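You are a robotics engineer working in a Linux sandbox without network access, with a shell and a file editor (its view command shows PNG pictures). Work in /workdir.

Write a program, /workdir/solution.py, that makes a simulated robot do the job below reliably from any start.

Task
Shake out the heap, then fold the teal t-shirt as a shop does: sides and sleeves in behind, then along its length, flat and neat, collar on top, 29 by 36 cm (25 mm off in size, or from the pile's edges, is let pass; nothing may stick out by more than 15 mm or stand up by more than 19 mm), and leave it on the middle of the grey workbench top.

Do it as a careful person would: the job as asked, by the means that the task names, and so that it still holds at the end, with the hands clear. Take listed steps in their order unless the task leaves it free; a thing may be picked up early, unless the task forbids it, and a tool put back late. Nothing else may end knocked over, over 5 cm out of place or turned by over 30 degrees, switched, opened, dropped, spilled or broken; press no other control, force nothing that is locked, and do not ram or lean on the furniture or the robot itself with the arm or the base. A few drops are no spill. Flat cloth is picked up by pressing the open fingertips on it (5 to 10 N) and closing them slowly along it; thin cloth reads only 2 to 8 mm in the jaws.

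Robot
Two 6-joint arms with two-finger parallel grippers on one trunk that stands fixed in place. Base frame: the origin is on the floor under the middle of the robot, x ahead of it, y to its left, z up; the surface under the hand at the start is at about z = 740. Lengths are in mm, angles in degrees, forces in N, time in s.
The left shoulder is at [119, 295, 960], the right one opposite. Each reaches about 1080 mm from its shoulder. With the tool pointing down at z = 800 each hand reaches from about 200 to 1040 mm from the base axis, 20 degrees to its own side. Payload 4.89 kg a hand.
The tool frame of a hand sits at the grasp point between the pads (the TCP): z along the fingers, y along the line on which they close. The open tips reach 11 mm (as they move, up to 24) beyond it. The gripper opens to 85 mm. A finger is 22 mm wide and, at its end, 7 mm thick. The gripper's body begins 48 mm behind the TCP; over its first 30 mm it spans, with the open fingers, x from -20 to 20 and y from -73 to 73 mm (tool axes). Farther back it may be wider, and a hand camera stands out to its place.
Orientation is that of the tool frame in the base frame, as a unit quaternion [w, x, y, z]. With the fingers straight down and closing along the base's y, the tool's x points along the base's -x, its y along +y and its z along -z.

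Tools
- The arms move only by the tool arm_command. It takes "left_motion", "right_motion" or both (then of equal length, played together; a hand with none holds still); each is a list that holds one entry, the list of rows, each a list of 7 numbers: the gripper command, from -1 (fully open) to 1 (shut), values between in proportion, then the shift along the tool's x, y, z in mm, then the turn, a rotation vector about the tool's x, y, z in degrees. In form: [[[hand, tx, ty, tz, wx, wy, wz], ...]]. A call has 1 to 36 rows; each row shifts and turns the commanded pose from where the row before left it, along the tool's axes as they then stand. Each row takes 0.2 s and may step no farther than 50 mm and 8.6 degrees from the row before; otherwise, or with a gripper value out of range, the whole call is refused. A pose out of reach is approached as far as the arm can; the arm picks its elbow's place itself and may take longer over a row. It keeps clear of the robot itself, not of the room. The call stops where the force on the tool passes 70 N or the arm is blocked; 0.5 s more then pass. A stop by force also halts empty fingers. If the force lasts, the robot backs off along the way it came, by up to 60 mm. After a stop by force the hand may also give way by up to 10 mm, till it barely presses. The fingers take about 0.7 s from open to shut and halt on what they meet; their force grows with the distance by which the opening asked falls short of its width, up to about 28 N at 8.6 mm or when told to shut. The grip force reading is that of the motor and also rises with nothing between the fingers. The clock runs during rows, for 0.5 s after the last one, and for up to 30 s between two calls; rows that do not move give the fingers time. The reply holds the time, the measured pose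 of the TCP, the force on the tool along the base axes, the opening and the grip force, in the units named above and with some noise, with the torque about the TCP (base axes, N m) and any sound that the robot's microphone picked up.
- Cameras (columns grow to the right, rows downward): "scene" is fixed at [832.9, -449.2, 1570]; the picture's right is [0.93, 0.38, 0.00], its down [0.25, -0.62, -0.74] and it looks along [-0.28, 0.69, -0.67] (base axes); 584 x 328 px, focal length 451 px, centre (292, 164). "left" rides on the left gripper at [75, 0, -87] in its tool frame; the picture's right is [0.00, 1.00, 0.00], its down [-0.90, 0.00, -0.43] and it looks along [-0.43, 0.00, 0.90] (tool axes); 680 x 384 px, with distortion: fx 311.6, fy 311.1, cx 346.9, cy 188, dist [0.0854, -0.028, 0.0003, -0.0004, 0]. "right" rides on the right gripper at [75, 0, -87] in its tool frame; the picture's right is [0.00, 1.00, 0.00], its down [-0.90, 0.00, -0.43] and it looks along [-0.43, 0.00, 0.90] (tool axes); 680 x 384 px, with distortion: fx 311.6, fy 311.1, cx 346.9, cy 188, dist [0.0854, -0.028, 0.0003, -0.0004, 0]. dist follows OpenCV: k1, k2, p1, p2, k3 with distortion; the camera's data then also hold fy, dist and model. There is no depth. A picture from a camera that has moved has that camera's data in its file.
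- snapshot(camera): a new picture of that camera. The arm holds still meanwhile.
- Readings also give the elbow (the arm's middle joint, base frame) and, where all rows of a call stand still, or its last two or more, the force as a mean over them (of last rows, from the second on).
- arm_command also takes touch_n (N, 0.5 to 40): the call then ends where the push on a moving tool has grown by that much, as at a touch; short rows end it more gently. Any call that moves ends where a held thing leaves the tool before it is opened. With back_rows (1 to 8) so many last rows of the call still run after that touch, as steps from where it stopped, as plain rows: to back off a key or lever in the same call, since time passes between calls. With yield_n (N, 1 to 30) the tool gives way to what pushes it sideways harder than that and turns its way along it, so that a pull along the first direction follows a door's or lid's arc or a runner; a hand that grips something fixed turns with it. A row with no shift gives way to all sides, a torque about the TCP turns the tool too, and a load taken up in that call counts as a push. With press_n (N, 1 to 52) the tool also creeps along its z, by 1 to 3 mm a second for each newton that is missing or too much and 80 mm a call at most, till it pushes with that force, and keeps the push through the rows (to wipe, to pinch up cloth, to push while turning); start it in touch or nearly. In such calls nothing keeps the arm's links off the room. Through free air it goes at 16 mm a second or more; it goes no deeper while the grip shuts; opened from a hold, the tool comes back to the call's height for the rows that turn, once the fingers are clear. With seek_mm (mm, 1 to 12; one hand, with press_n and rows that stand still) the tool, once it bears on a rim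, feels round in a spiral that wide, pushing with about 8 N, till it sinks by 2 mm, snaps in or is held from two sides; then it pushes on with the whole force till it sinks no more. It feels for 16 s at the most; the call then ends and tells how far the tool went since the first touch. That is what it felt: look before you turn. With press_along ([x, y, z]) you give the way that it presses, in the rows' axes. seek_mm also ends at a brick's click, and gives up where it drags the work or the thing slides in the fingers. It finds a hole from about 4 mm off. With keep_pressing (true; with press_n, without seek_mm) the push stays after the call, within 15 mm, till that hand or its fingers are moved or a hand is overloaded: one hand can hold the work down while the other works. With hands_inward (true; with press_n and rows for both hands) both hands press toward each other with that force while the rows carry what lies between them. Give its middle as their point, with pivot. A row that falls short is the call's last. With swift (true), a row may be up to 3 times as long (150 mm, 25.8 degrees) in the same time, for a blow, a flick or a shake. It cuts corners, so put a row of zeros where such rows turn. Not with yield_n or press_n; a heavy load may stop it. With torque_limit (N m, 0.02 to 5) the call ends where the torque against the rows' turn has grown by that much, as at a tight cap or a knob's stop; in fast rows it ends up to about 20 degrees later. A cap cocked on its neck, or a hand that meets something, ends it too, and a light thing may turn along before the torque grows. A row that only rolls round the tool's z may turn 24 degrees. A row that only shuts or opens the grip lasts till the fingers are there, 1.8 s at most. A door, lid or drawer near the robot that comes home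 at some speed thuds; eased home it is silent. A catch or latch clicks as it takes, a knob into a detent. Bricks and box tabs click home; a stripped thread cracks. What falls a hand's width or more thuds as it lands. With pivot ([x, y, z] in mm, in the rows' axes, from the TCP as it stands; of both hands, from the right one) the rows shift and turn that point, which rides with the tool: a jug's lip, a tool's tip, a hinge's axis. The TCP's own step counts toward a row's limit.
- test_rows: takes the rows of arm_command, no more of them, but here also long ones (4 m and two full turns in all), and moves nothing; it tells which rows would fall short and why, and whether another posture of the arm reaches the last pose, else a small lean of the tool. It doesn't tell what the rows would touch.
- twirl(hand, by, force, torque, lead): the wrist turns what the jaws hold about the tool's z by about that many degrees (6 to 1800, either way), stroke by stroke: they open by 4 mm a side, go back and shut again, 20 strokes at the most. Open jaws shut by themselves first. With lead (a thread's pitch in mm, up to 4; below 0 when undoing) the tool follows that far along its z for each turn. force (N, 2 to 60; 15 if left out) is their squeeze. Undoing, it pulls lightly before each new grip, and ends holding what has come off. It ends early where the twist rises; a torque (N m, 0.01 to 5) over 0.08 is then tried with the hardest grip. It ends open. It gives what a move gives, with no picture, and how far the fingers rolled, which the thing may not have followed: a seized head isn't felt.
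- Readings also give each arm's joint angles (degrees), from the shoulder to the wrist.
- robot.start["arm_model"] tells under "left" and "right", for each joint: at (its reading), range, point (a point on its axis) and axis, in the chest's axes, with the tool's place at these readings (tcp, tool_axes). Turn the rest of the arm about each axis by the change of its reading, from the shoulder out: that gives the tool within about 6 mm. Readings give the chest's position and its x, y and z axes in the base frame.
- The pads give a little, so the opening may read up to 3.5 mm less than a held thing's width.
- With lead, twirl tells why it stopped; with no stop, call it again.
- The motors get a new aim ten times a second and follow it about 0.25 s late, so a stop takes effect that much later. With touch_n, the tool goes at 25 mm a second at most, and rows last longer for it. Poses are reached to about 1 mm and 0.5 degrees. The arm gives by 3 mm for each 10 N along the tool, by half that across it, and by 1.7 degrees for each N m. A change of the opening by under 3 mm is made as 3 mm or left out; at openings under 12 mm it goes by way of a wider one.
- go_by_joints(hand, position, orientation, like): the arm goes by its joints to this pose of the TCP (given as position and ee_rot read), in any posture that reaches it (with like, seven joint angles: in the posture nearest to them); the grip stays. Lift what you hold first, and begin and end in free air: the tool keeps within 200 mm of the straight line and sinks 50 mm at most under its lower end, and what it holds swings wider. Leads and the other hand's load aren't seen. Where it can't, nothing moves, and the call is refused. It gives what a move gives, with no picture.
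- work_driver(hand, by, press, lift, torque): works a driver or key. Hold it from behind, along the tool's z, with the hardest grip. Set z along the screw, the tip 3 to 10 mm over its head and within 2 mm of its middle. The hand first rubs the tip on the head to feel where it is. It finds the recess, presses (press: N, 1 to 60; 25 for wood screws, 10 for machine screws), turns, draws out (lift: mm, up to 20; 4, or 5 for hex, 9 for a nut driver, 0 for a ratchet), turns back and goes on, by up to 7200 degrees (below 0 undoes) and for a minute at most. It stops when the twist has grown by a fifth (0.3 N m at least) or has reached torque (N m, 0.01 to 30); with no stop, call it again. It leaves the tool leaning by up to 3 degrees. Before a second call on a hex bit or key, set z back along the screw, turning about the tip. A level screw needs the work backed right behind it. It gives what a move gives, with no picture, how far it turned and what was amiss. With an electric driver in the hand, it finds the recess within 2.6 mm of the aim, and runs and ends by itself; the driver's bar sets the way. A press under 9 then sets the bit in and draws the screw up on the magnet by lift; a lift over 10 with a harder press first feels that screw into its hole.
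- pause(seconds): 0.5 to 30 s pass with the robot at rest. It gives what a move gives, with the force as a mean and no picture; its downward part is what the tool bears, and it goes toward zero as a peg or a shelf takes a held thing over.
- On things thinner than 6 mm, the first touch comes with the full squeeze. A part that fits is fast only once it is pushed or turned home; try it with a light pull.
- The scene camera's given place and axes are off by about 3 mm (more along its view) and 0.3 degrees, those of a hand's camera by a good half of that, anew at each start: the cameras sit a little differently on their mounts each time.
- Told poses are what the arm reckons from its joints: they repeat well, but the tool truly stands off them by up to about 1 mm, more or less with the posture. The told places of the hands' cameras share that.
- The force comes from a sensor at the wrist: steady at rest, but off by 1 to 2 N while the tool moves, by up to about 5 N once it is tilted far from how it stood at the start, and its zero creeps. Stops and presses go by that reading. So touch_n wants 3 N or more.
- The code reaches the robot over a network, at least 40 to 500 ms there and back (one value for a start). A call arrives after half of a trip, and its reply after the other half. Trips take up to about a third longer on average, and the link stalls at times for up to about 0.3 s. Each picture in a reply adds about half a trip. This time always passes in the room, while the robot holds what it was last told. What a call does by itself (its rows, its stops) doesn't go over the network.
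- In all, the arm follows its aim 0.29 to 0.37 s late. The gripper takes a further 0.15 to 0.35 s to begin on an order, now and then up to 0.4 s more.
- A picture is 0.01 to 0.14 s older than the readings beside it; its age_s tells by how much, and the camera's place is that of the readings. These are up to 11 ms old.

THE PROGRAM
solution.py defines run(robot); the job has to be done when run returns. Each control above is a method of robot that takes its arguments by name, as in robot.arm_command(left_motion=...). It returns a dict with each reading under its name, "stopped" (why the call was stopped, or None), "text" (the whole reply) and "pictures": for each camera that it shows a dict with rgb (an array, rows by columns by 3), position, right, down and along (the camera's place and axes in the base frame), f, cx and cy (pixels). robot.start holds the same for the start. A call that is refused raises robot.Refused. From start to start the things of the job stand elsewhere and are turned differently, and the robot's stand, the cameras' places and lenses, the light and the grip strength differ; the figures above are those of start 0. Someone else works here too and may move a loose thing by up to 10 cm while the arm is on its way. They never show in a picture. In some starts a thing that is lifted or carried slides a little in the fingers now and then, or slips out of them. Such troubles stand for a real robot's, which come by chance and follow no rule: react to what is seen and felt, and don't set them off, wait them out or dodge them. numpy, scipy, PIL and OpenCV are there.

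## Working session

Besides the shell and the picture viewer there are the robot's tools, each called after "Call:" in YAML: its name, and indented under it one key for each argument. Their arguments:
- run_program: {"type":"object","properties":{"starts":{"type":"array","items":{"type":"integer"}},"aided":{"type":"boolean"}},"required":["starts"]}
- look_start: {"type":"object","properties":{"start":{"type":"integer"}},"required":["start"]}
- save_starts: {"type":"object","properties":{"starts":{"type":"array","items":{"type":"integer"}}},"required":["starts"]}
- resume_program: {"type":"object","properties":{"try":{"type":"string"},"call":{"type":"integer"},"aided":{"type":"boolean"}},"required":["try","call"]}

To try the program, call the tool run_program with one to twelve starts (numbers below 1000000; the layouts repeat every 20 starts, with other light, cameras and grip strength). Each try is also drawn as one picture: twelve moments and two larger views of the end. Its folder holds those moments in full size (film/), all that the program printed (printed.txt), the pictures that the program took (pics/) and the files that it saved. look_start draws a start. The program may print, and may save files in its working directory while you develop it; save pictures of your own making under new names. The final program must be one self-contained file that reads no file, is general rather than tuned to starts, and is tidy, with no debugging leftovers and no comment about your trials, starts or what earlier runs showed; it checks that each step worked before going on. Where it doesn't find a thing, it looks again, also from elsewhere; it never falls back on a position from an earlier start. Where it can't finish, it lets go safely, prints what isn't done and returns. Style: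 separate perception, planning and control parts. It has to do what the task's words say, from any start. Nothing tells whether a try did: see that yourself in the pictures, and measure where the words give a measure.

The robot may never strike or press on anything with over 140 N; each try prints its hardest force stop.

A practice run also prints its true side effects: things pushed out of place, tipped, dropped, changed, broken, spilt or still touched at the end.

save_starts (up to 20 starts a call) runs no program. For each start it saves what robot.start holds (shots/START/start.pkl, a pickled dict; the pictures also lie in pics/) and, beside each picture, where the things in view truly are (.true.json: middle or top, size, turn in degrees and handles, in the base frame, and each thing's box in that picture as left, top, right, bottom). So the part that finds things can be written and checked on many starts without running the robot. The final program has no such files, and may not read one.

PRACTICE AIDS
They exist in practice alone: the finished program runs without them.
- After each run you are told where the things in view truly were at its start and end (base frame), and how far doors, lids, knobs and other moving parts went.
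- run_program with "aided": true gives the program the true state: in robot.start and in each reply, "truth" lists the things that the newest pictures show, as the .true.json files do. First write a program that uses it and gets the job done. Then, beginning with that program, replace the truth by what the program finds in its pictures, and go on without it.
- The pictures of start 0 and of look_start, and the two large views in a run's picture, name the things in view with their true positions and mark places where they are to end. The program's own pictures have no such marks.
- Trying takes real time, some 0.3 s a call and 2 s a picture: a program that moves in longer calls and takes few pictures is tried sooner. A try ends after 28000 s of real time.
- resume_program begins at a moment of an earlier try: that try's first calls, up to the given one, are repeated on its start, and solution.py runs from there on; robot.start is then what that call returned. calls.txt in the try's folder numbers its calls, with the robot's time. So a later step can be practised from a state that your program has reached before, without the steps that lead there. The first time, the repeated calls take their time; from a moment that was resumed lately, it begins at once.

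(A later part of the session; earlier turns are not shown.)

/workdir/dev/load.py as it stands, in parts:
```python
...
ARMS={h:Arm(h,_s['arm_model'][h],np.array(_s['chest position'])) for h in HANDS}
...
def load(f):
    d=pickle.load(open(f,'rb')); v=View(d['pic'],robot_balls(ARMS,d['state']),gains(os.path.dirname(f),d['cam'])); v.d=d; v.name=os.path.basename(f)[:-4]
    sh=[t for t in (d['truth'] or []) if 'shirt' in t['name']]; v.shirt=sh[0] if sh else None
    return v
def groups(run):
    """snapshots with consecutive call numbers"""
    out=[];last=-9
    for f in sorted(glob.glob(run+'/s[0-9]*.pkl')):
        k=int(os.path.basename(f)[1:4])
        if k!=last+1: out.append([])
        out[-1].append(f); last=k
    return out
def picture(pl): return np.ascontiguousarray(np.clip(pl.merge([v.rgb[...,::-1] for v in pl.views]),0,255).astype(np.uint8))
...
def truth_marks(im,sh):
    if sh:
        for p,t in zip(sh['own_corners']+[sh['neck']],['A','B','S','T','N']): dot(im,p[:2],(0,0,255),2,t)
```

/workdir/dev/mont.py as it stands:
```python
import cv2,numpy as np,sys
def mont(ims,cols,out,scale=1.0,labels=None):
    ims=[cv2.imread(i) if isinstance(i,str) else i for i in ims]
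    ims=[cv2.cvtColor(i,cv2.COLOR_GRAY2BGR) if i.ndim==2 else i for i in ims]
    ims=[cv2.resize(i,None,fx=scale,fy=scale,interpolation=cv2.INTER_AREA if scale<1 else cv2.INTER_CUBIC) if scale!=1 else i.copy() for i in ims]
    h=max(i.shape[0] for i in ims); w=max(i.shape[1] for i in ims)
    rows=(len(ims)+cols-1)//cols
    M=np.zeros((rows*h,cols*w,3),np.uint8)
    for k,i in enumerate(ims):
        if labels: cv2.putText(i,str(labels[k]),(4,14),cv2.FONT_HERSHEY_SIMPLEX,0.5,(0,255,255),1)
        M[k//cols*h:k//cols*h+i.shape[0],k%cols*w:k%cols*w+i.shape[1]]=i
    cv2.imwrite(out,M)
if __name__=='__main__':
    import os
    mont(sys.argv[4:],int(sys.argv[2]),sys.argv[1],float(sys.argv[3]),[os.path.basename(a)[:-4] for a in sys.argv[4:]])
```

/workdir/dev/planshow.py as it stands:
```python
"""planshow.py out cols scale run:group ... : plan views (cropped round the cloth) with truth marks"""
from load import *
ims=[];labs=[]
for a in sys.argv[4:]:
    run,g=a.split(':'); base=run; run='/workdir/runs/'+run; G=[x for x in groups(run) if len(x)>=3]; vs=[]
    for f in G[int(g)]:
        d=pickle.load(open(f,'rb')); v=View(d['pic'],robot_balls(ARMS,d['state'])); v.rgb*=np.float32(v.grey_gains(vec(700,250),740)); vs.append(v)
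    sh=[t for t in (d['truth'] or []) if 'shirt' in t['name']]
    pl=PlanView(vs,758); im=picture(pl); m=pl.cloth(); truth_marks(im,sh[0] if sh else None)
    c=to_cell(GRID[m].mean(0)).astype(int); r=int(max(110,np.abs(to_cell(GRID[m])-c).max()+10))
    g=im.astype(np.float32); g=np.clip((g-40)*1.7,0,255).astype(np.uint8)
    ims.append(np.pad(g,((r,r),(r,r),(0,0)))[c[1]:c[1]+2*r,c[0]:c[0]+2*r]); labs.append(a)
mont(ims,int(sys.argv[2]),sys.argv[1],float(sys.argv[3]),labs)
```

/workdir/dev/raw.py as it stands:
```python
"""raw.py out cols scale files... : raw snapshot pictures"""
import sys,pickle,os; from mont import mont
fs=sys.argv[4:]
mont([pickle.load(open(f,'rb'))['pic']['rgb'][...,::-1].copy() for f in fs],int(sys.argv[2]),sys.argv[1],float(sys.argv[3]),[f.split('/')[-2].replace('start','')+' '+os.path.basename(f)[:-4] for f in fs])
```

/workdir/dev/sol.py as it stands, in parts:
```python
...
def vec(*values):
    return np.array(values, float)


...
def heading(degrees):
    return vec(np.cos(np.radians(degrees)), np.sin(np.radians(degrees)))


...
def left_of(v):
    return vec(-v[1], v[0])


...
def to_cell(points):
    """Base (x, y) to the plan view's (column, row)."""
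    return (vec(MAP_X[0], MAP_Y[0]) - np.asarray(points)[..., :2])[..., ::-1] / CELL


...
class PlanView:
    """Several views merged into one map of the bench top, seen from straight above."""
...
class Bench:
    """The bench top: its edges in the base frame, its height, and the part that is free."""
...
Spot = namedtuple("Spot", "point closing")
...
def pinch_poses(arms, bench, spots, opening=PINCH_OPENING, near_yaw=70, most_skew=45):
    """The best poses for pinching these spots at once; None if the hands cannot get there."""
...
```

View /workdir/runs/007_start0/film.png

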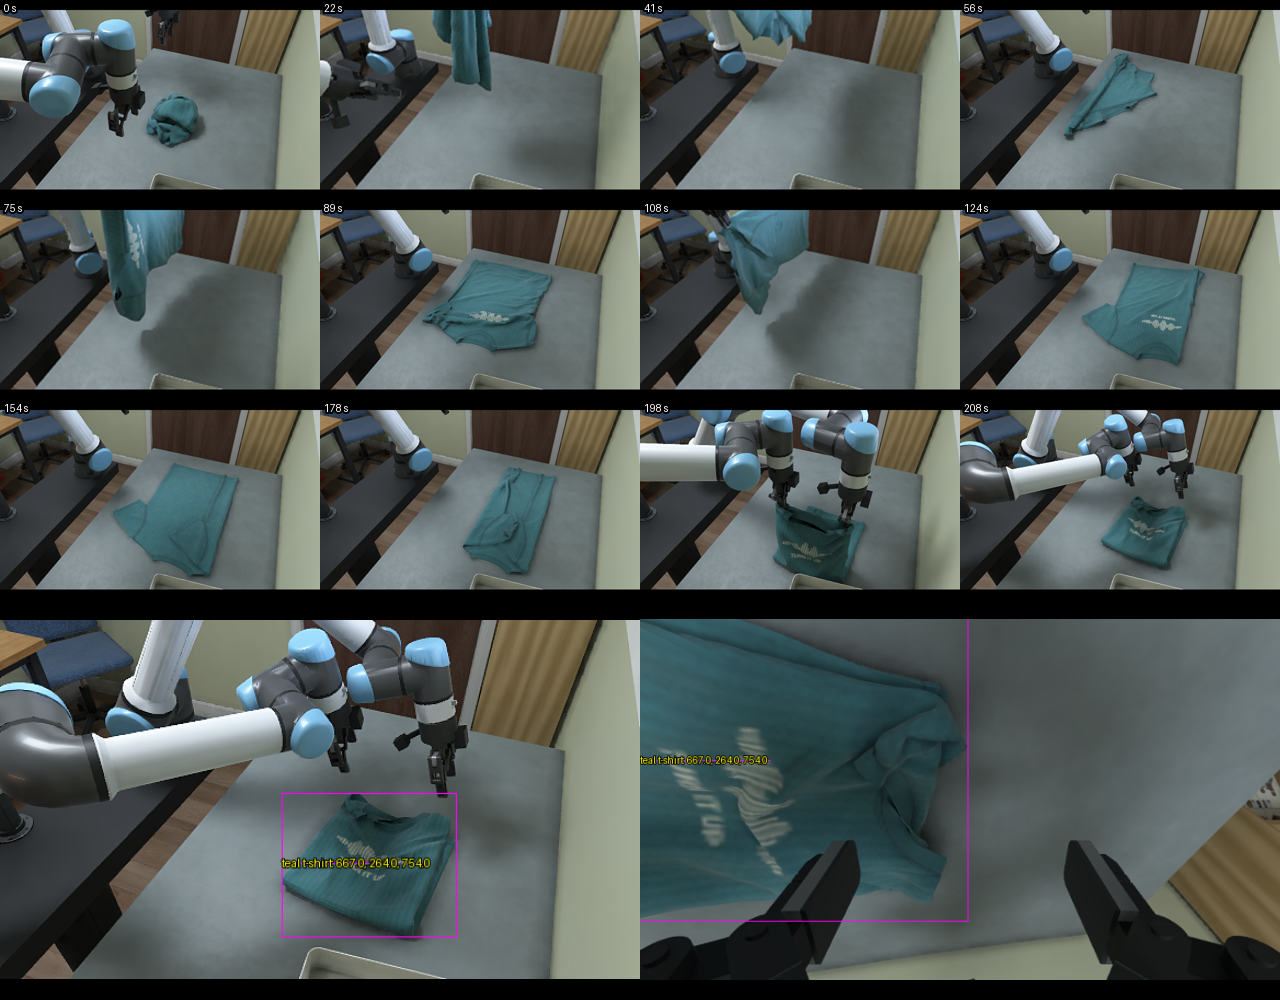

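```bash
cd /workdir/dev; python planshow.py /tmp/a.png 3 1.5 007_start0:-4 007_start0:-3 007_start0:-1; python raw.py /tmp/b.png 3 0.75 ../runs/007_start0/s070_scene.pkl ../runs/007_start0/s074_scene.pkl ../runs/007_start0/s076_scene.pkl; python mont.py /tmp/a.png 1 1 /tmp/a.png /tmp/b.png; grep -E "#(6[6-9]|7[0-9])" ../runs/007_start0/log.txt | cut -c1-190
```

```text
  #66 [2464 +13] t=182.3 (+5.8, 12 rows) {'swift': True} L [771, 118, 768] F[0.4, 0.5, 0.1] w48.3 g0 R [554, 124, 766] F[0.5, 0.0, 1.0] w48.3 g0 
  #67 [2476 +11] t=183.6 (+1.3, 2 rows) {'press_n': 7} L [771, 118, 765] F[0.0, 0.6, 6.0] w48.7 g1 R [554, 125, 765] F[0.1, 0.0, 5.6] w48.7 g1 
  #68 [2561 +85] t=190.9 (+7.3, 8 rows) {'press_n': 7} L [771, 118, 768] F[1.0, 2.0, 7.5] w4.0 g28 R [554, 124, 769] F[2.1, 1.1, 6.3] w6.3 g9 
  #69 [2596 +35] t=194.2 (+3.3, 11 rows)  L [762, -101, 1026] F[0.1, 1.0, -0.9] w3.6 g28 R [548, -96, 1027] F[0.0, 0.7, -0.7] w3.1 g28 
  #70 snap scene oc [[605, 364, 762], [749, 356, 759], [607, -80, 929], [618, -24, 867]] neck [654, -118, 984] open 0.41 top 1026
  #71 snap left oc [[605, 364, 762], [749, 356, 759], [607, -78, 929], [604, -41, 860]] neck [654, -118, 984] open 0.41 top 1026
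  #72 snap right oc [[605, 364, 762], [749, 356, 759], [607, -78, 929], [604, -41, 860]] neck [654, -118, 984] open 0.41 top 1026
  #73 [2624 +16] t=197.3 (+3.1, 4 rows)  L [768, 78, 1030] F[-0.5, 0.4, -0.3] w3.6 g28 R [552, 85, 1030] F[-0.2, 0.5, -0.4] w3.1 g28 
  #74 snap scene oc [[605, 364, 762], [749, 356, 759], [727, 107, 864], [521, 105, 845]] neck [658, 62, 988] open 0.29 top 1029
  #75 [2662 +33] t=201.0 (+3.7, 11 rows)  L [779, 396, 788] F[-0.2, 0.6, -0.3] w3.6 g28 R [561, 400, 786] F[0.7, -1.0, 1.1] w3.6 g28 
  #76 snap scene oc [[609, 402, 749], [748, 385, 749], [748, 295, 749], [545, 294, 752]] neck [672, 375, 781] open 0.25 top 815
  #77 [2694 +28] t=205.3 (+4.3, 12 rows)  L [780, 396, 897] F[0.5, 0.7, -0.2] w85.3 g0 R [561, 399, 901] F[0.1, 0.7, 0.3] w85.3 g0  left hand out of reach, approached as far as the arm can: 
  #78 [2697 +3] t=206.5 (+1.2, 10 rows) {'swift': True} L [776, 399, 902] F[0.0, 0.2, -0.4] w85.3 g0 R [556, 390, 922] F[0.2, 0.5, 0.8] w85.3 g0  left hand out of reach, approached as far as
  #79 snap left oc [[609, 400, 753], [748, 384, 749], [748, 295, 749], [545, 293, 752]] neck [681, 384, 770] open 0.26 top 797
```

View /tmp/a.png

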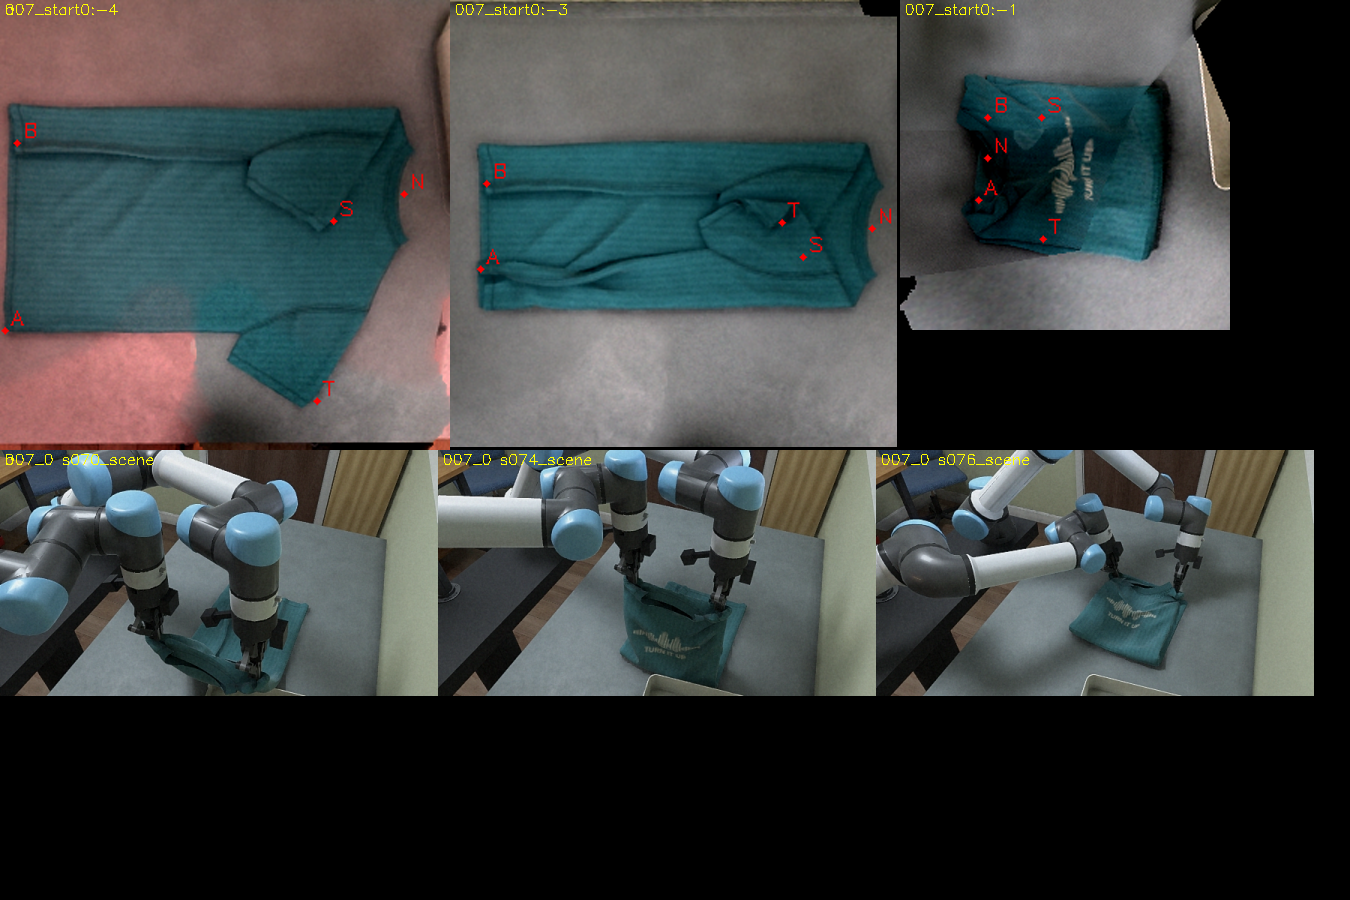

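```bash
cd /workdir; for s in 20 14 13 18 7; do echo == $s; grep -E "^(ROUND|HOLD|TUCK|TIPS|STRIP|PILE|LOOK|bench|MISHAP|lay)" runs/011_start$s/log.txt | cut -c1-150 | grep -v ROUND; done; sed -n 905,917p runs/007_start0/solution.py; grep -l -i "change" runs/00*/log.txt
```

```text
== 20
bench [ 240. 1050. -347.  869.] 42.5
lay near from 920 to 360
LOOK share 0.55 score 241 rival 235 angle 96 print 0 hem 0.2/0.0 side 1.0/0.0 cuff 0.0/0.0 shoulder 0.2/0.0 neck 0.8/0.0
TIPS
lay near from 919.6041556069085 to 360
LOOK share 0.82 score 1455 rival 729 angle 280 print 2262 hem 1.0/0.9 side 1.0/0.9 cuff 0.0/0.0 shoulder 0.5/0.9 neck 1.0/1.0
HOLD 1 True {'left': [150.0, 24.0], 'right': [124.0, 593.0]} face up True over 94 494 True
lay near from 929.8160664867225 to 440
LOOK share 0.76 score 1615 rival 858 angle 270 print 4850 hem 1.0/0.6 side 1.0/0.0 cuff 1.0/0.0 shoulder 1.0/0.2 neck 1.0/1.0
TUCK 1 {'left': [-156.0, 19.0], 'right': [-156.0, 621.0]}
LOOK share 0.57 score 920 rival 651 angle 277 print 3538 hem 1.0/0.3 side 1.0/0.0 cuff 0.0/0.0 shoulder 0.1/0.0 neck 0.8/0.7
STRIP width 298 length 681 out 10 angle -90 [573. 441.] sides [18. 14.] print 3537.5
LOOK share 0.33 score 586 rival 579 angle 35 print 5006 hem 0.0/0.0 side 0.0/0.3 cuff 0.0/0.7 shoulder 0.0/0.9 neck 0.0/0.0
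PILE width 352 length 350 out 15 angle -90 [583. 304.] sides [22. 48.] print 5006.25
== 14
bench [ 396. 1200. -296.  923.] 87.5
lay near from 930.0540887493773 to 455.6190376877523
LOOK share 0.47 score 561 rival 456 angle 239 print 0 hem 0.6/0.9 side 0.8/0.0 cuff 0.0/0.0 shoulder 0.3/0.0 neck 0.0/0.0
TIPS
lay near from 920.1226833338237 to 455.6190376877523
LOOK share 0.79 score 1182 rival 644 angle 277 print 5106 hem 0.8/1.0 side 0.0/1.0 cuff 0.0/0.0 shoulder 0.3/0.6 neck 1.0/1.0
HOLD 1 True {'left': [148.0, 26.0], 'right': [190.0, 604.0]} face up True over 65 548 True
lay near from 938.2902360013122 to 455.6190376877523
LOOK share 0.71 score 1509 rival 814 angle 275 print 3219 hem 1.0/0.3 side 0.9/0.0 cuff 1.0/0.0 shoulder 1.0/0.2 neck 1.0/1.0
HOLD -1 True {'left': [-151.0, 27.0], 'right': [-148.0, 614.0]} face up True over 65 515 False
lay away from 305.6190376877523 to 843.6857113063257
LOOK share 0.80 score 1486 rival 698 angle 269 print 5069 hem 0.7/1.0 side 0.0/1.0 cuff 0.0/0.4 shoulder 0.3/0.8 neck 1.0/1.0
TUCK -1 {'left': [129.0, 19.0], 'right': [129.0, 633.0]}
LOOK share 0.56 score 1009 rival 624 angle 273 print 5219 hem 1.0/0.3 side 1.0/0.0 cuff 0.0/0.0 shoulder 0.1/0.0 neck 0.8/0.7
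STRIP width 298 length 678 out 7 angle -90 [723. 429.] sides [30. 10.] print 5218.75
LOOK share 0.32 score 599 rival 542 angle 37 print 2788 hem 0.0/0.0 side 0.0/0.4 cuff 0.0/0.4 shoulder 0.0/0.9 neck 0.0/0.4
PILE width 332 length 356 out 14 angle -86 [563. 349.] sides [46. 32.] print 2787.5
== 13
bench [ 441. 1245. -458.  767.] -105.0
lay near from 1001.3788329572826 to 500.76863926908436
LOOK share 0.36 score 434 rival 416 angle 224 print 0 hem 0.9/0.6 side 0.9/0.1 cuff 0.6/0.0 shoulder 0.0/0.0 neck 0.0/0.0
TIPS
lay near from 1000.9816458546378 to 500.76863926908436
LOOK share 0.83 score 1312 rival 99 angle 280 print 2881 hem 0.9/0.9 side 0.7/0.8 cuff 0.4/0.0 shoulder 0.8/0.6 neck 1.0/1.0
HOLD 1 True {'left': [150.0, 82.0], 'right': [149.0, 623.0]} face up True over 55 516 True
lay Z to 515.7686392690844
LOOK share 0.59 score 783 rival 651 angle 270 print 1412 hem 0.1/1.0 side 0.0/1.0 cuff 0.0/0.0 shoulder 0.0/0.1 neck 0.2/0.5
STRIP width 308 length 679 out 39 angle -94 [660. 267.] sides [88. 38.] print 1412.5
LOOK share 0.37 score 684 rival 657 angle 57 print 2662 hem 0.0/0.0 side 0.3/0.0 cuff 0.6/0.0 shoulder 0.9/0.0 neck 0.7/0.0
PILE width 368 length 374 out 22 angle -91 [789. 162.] sides [50. 44.] print 2662.5
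== 18
bench [ 295. 1099. -399.  821.] -80.0
lay near from 920 to 360
LOOK share 0.50 score 285 rival 277 angle 343 print 0 hem 0.0/0.0 side 0.0/0.0 cuff 0.0/0.2 shoulder 0.7/0.8 neck 0.8/0.5
TIPS
MISHAP slipped ['right']
LOOK share 0.27 score 391 rival 389 angle 302 print 0 hem 1.0/0.5 side 0.5/0.0 cuff 0.0/0.0 shoulder 0.0/0.0 neck 0.0/0.0
lay near from 920 to 360
LOOK share 0.54 score 874 rival 495 angle 118 print 81 hem 0.7/1.0 side 0.0/1.0 cuff 0.0/1.0 shoulder 0.0/0.9 neck 0.0/0.0
HOLD 1 True {'left': [165.0, 628.0], 'right': [157.0, 30.0]} face up False over 35 530 False
lay near from 990.381172559952 to 440
LOOK share 0.75 score 1298 rival 838 angle 90 print 0 hem 0.6/1.0 side 0.0/1.0 cuff 0.0/1.0 shoulder 0.2/1.0 neck 1.0/1.0
HOLD 1 True {'left': [147.0, 613.0], 'right': [149.0, 22.0]} face up True over 23 514 False
lay away from 255 to 815.0
LOOK share 0.80 score 1302 rival 802 angle 89 print 0 hem 1.0/0.7 side 1.0/0.0 cuff 1.0/0.0 shoulder 1.0/0.3 neck 1.0/1.0
HOLD -1 True {'left': [-150.0, 627.0], 'right': [-144.0, 22.0]} face up False over 25 515 True
lay away from 255 to 815.0
LOOK share 0.78 score 1687 rival 871 angle 91 print 1350 hem 1.0/0.6 side 1.0/0.0 cuff 1.0/0.0 shoulder 1.0/0.2 neck 1.0/1.0
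HOLD -1 True {'left': [-149.0, 622.0], 'right': [-147.0, 15.0]} face up True over 16 515 True
MISHAP slipped ['right']
LOOK share 0.27 score 444 rival 386 angle 92 print 1256 hem 0.0/0.0 side 0.0/0.0 cuff 0.0/0.0 shoulder 0.6/0.3 neck 0.9/0.8
lay near from 920 to 360
MISHAP slipped ['right']
LOOK share 0.24 score 487 rival 427 angle 204 print 1119 hem 0.0/0.6 side 0.0/1.0 cuff 0.0/0.5 shoulder 0.0/0.2 neck 0.0/0.0
== 7
bench [ 345. 1149. -448.  779.] -92.5
    def change_hands(s):
        rig,b=s.rig,s.bench; y=b.free_from()+75; yaws=s.yaws()
        gap=norm(rig.pose('left')[:2]-rig.pose('right')[:2])
        xn=max(b.near+60,400); xf=min(xn+min(gap-40,420),s.farthest(y,0,20))
        ym=min(300,y+200); hi=b.top+520
        at=lambda l,r,yaw:air_poses(s.arms,{'left':vec(*l),'right':vec(*r)},yaw)
        turned={h:float(np.clip(yaws[h]+60,-60,130)) for h in HANDS}
        rig.move(s.lift(HANDS),{**at((xn+60,ym+200,hi),(xn+160,ym-200,hi),yaws),'speed':130},{**at((xn,ym,hi),(xf-30,ym-40,hi),turned),'speed':130},{**at((xn,y,b.top+45),(xf,y,b.top+45),turned),'speed':100})
        s.release(HANDS)
        l=s.look()
        spots={h:tip_spot(l.mask&(np.linalg.norm(GRID-(x,y),axis=-1)<110),d) for h,x,d in(('right',xn,vec(-0.5,-1)),('left',xf,vec(0.5,-1)))}
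        s.pinch(spots)
        return gap
runs/006_start0/log.txt
runs/006_start1/log.txt
runs/006_start2/log.txt
runs/006_start4/log.txt
runs/006_start5/log.txt
runs/007_start0/log.txt
runs/007_start1/log.txt
runs/007_start2/log.txt
runs/007_start3/log.txt
runs/007_start4/log.txt
runs/007_start5/log.txt
```

```bash
cd /workdir/dev; cat fitshow.py | head -30; for s in 20 14 13 16 18 7; do grep -A1 "^TIPS" ../runs/011_start$s/log.txt | grep pinch | cut -c1-150; done; python - <<'E'
from load import *
ims=[];labs=[]
for r in ['011_start%d'%k for k in (20,14,13,16,18)]+['007_start%d'%k for k in range(6)]:
    run='/workdir/runs/'+r; G=[x for x in groups(run) if len(x)>=3]
    for g in G[1:3]:
        vs=[load(f) for f in g]; pl=PlanView(vs,745); im=picture(pl); truth_marks(im,vs[-1].shirt)
        a=to_cell(vec(1200,900)).astype(int); b=to_cell(vec(250,-150)).astype(int)
        ims.append(im[a[1]:b[1],a[0]:b[0]]); labs.append(r)
mont(ims,6,'/tmp/a.png',0.55,labs)
E
```

```text
"""fitshow.py out cols scale run:groups ... : plan views with the pattern fit and the chosen hold"""
from load import *
def draw_fit(im,p,col):
    full=np.vstack([HALF_OUTLINE,HALF_OUTLINE[::-1]*(-1,1)])
    for a,b in zip(full,np.roll(full,1,0)):
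        if a[1]>p.pattern.high and b[1]>p.pattern.high or a[1]<p.pattern.low and b[1]<p.pattern.low: continue
        a=vec(a[0],np.clip(a[1],p.pattern.low,p.pattern.high)); b=vec(b[0],np.clip(b[1],p.pattern.low,p.pattern.high))
        poly(im,[p.at(*a),p.at(*b)],col,False)
def bench_of(run):
    if not os.path.exists(run+'/bench.pkl'): run=sorted(glob.glob('/workdir/runs/*_start%s/bench.pkl'%run.split('start')[-1]))[-1][:-10]
    d=pickle.load(open(run+'/bench.pkl','rb')); b=Bench(*d[:5]); b.things=d[5]; return b
def one(fs,name):
    vs=[load(f) for f in fs]; vs.sort(key=lambda v:not v.on_hand); pl=PlanView(vs,745); im=picture(pl); b=bench_of(os.path.dirname(fs[0]))
    t=time.time(); l=Layout(pl,b); sh=[v.shirt for v in vs if v.shirt]
    if l.score:
        M=l.matched; hold=choose_side_hold(l,ARMS,[]) if l.known else None
        spots=hold.spots if hold else choose_tips(l,ARMS,[]) if l.share>0.3 else None
        print(name,'sh %.2f'%l.share,'sc %.0f/%.0f ang %.0f'%(l.score,l.rival,l.whole.angle),'pr %.0f'%l.print_area,' '.join('%s %.1f/%.1f'%(k[:4],M[k,-1],M[k,1]) for k in SEAMS),'flat',[k for k in(-1,1) if l.side_is_flat(k)],'folded',folded_side(l),'hold',hold and (hold.side,hold.on_line),'top',sh and sh[-1]['top_z'],'t %.1f'%(time.time()-t))
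        if l.known: draw_fit(im,l.top,(0,255,255)); draw_fit(im,l.bottom,(0,200,255))
        for h,s in (spots or {}).items(): dot(im,s.point,(255,0,255) if hold else (255,128,0),4,h[0].upper())
    truth_marks(im,sh[-1] if sh else None)
    c=np.round(to_cell(vec(b.far,b.left))).astype(int); return np.ascontiguousarray(im[c[1]:c[1]+345,c[0]:c[0]+390])
if __name__=='__main__':
    ims=[];lab=[]
    for a in sys.argv[4:]:
        r,g=a.split(':')
        for run in sorted(glob.glob('/workdir/runs/'+r)):
            G=groups(run)
            if g in'*+': G=[x for x in G if len(x)>=3][g=='+':]
            for k in (range(len(G)) if g in'*+' else map(int,g.split(','))):
pinch scheme 1 {'left': [646.0, 513.0, 762.0, 0.0, -0.0, -7.0], 'right': [358.0, 94.0, 762.0, 0.0, 0.0, 82.0]}
pinch scheme 1 {'left': [761.0, 571.0, 762.0, 0.0, 0.0, 3.0], 'right': [487.0, 170.0, 762.0, -0.0, 0.0, 109.0]}
pinch scheme 0 {'left': [764.0, 373.0, 762.0, 0.0, -0.0, -13.0], 'right': [487.0, 13.0, 762.0, 0.0, 0.0, 60.0]}
pinch scheme 1 {'left': [696.0, 654.0, 762.0, 0.0, 0.0, 9.0], 'right': [431.0, 106.0, 762.0, -0.0, 0.0, 93.0]}
pinch scheme 1 {'left': [646.0, 445.0, 762.0, 0.0, -0.0, -6.0], 'right': [346.0, 76.0, 762.0, 0.0, 0.0, 75.0]}
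```

View /tmp/a.png

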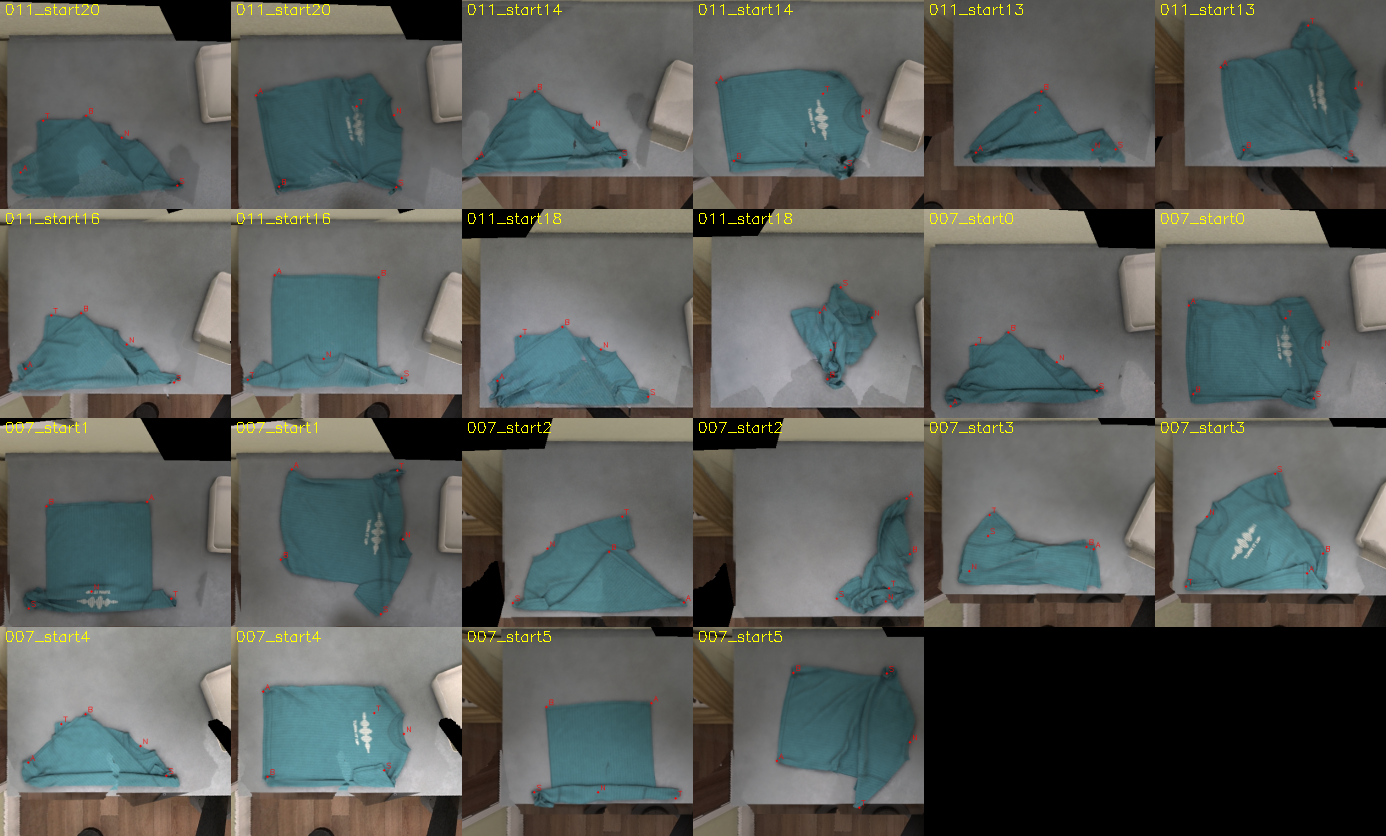

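```bash
cd /workdir/dev; cat > t11.py <<'E'
from load import *
import json
for k in range(20):
    T={}
    for f in glob.glob('/workdir/shots/%d/**/*.true.json'%k,recursive=True):
        d=json.load(open(f)); 
        for t in (d if isinstance(d,list) else d.get('things',[])): T[t['name']]=t
    z=T.get('middle of the grey workbench top'); b=T.get('washing basket')
    if k==0: print(b)
    if not b or not z: print(k,'missing',list(T)); continue
    c=np.array(b.get('centre',b.get('middle'))[:2]); a=heading(b['yaw']); s=b['size']
    C=np.array([c+i*a*s[0]/2+j*left_of(a)*s[1]/2 for i,j in((1,1),(1,-1),(-1,-1),(-1,1))]); o=np.argsort(-C[:,1])
    print(k,'zone',z['top'][:2],'near',z['top'][0]-360,'corners',C[o[:2]].round().tolist())
b=Bench(245,1045,-344,870,740)
for skew in (0,15,30,45):
    row=[]
    for x in range(500,801,50):
        ok=[y for y in range(340,581,10) if pinch_poses(ARMS,b,{'left':Spot(vec(x+105,y),90),'right':Spot(vec(x-105,y),90)},48,0,skew)]
        row.append((x,max(ok) if ok else None))
    print(skew,row)
E
python t11.py
```

```text
{'name': 'washing basket', 'centre': [801.0, -118.0, 775.0], 'size': [300.0, 232.0, 70.0], 'yaw': -173.0, 'tilt': 0, 'foot_top_z': [740.0, 810.0], 'box': [-16, 217, 90, 380]}
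0 missing ['teal t-shirt', 'washing basket']
1 missing ['teal t-shirt', 'washing basket']
2 missing ['teal t-shirt', 'washing basket']
3 missing ['teal t-shirt', 'washing basket']
4 missing ['teal t-shirt', 'washing basket']
5 missing ['teal t-shirt']
6 missing ['teal t-shirt', 'washing basket']
7 missing ['teal t-shirt', 'washing basket']
8 missing ['teal t-shirt']
9 missing ['teal t-shirt', 'washing basket']
10 missing ['teal t-shirt']
11 missing ['teal t-shirt', 'washing basket']
12 missing ['teal t-shirt', 'washing basket']
13 missing ['teal t-shirt', 'washing basket']
14 missing ['teal t-shirt', 'washing basket']
15 missing ['teal t-shirt', 'washing basket']
16 missing ['teal t-shirt', 'washing basket']
17 missing ['teal t-shirt', 'washing basket']
18 missing ['teal t-shirt', 'washing basket']
19 missing ['teal t-shirt', 'washing basket']
0 [(500, 420), (550, 420), (600, 440), (650, 430), (700, 410), (750, 380), (800, 350)]
15 [(500, 420), (550, 460), (600, 480), (650, 460), (700, 440), (750, 420), (800, 390)]
30 [(500, 430), (550, 470), (600, 510), (650, 490), (700, 470), (750, 440), (800, 410)]
45 [(500, 490), (550, 550), (600, 530), (650, 500), (700, 470), (750, 440), (800, 410)]
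```

```bash
cd /workdir; ls; ls dev dev/parts; wc -l dev/parts/* dev/job.py dev/x1.py
```

```text
dev
pics
runs
shots
solution.py
start0
dev:
__pycache__
build.py
devlog.py
e1.py
e2.py
e3.py
e4.py
e5.py
fake.py
fitshow.py
hmap.py
job.py
lib0.py
load.py
mont.py
parts
planshow.py
queue.txt
raw.py
res.sh
results.txt
show.py
sol.py
sol_007.py
sol_011.py
t1.py
t10.py
t11.py
t2.py
t3.py
t4.py
t5.py
t6.py
t7.py
t8.py
t9.py
x1.py

dev/parts:
a_geometry.py
b_view.py
c_bench.py
d_tips.py
e_shirt.py
f_strip.py
k_poses.py
l_plan.py
m_control.py
  135 dev/parts/a_geometry.py
  155 dev/parts/b_view.py
   70 dev/parts/c_bench.py
   25 dev/parts/d_tips.py
  180 dev/parts/e_shirt.py
   29 dev/parts/f_strip.py
  125 dev/parts/k_poses.py
  147 dev/parts/l_plan.py
   76 dev/parts/m_control.py
  237 dev/job.py
   74 dev/x1.py
 1253 total
```

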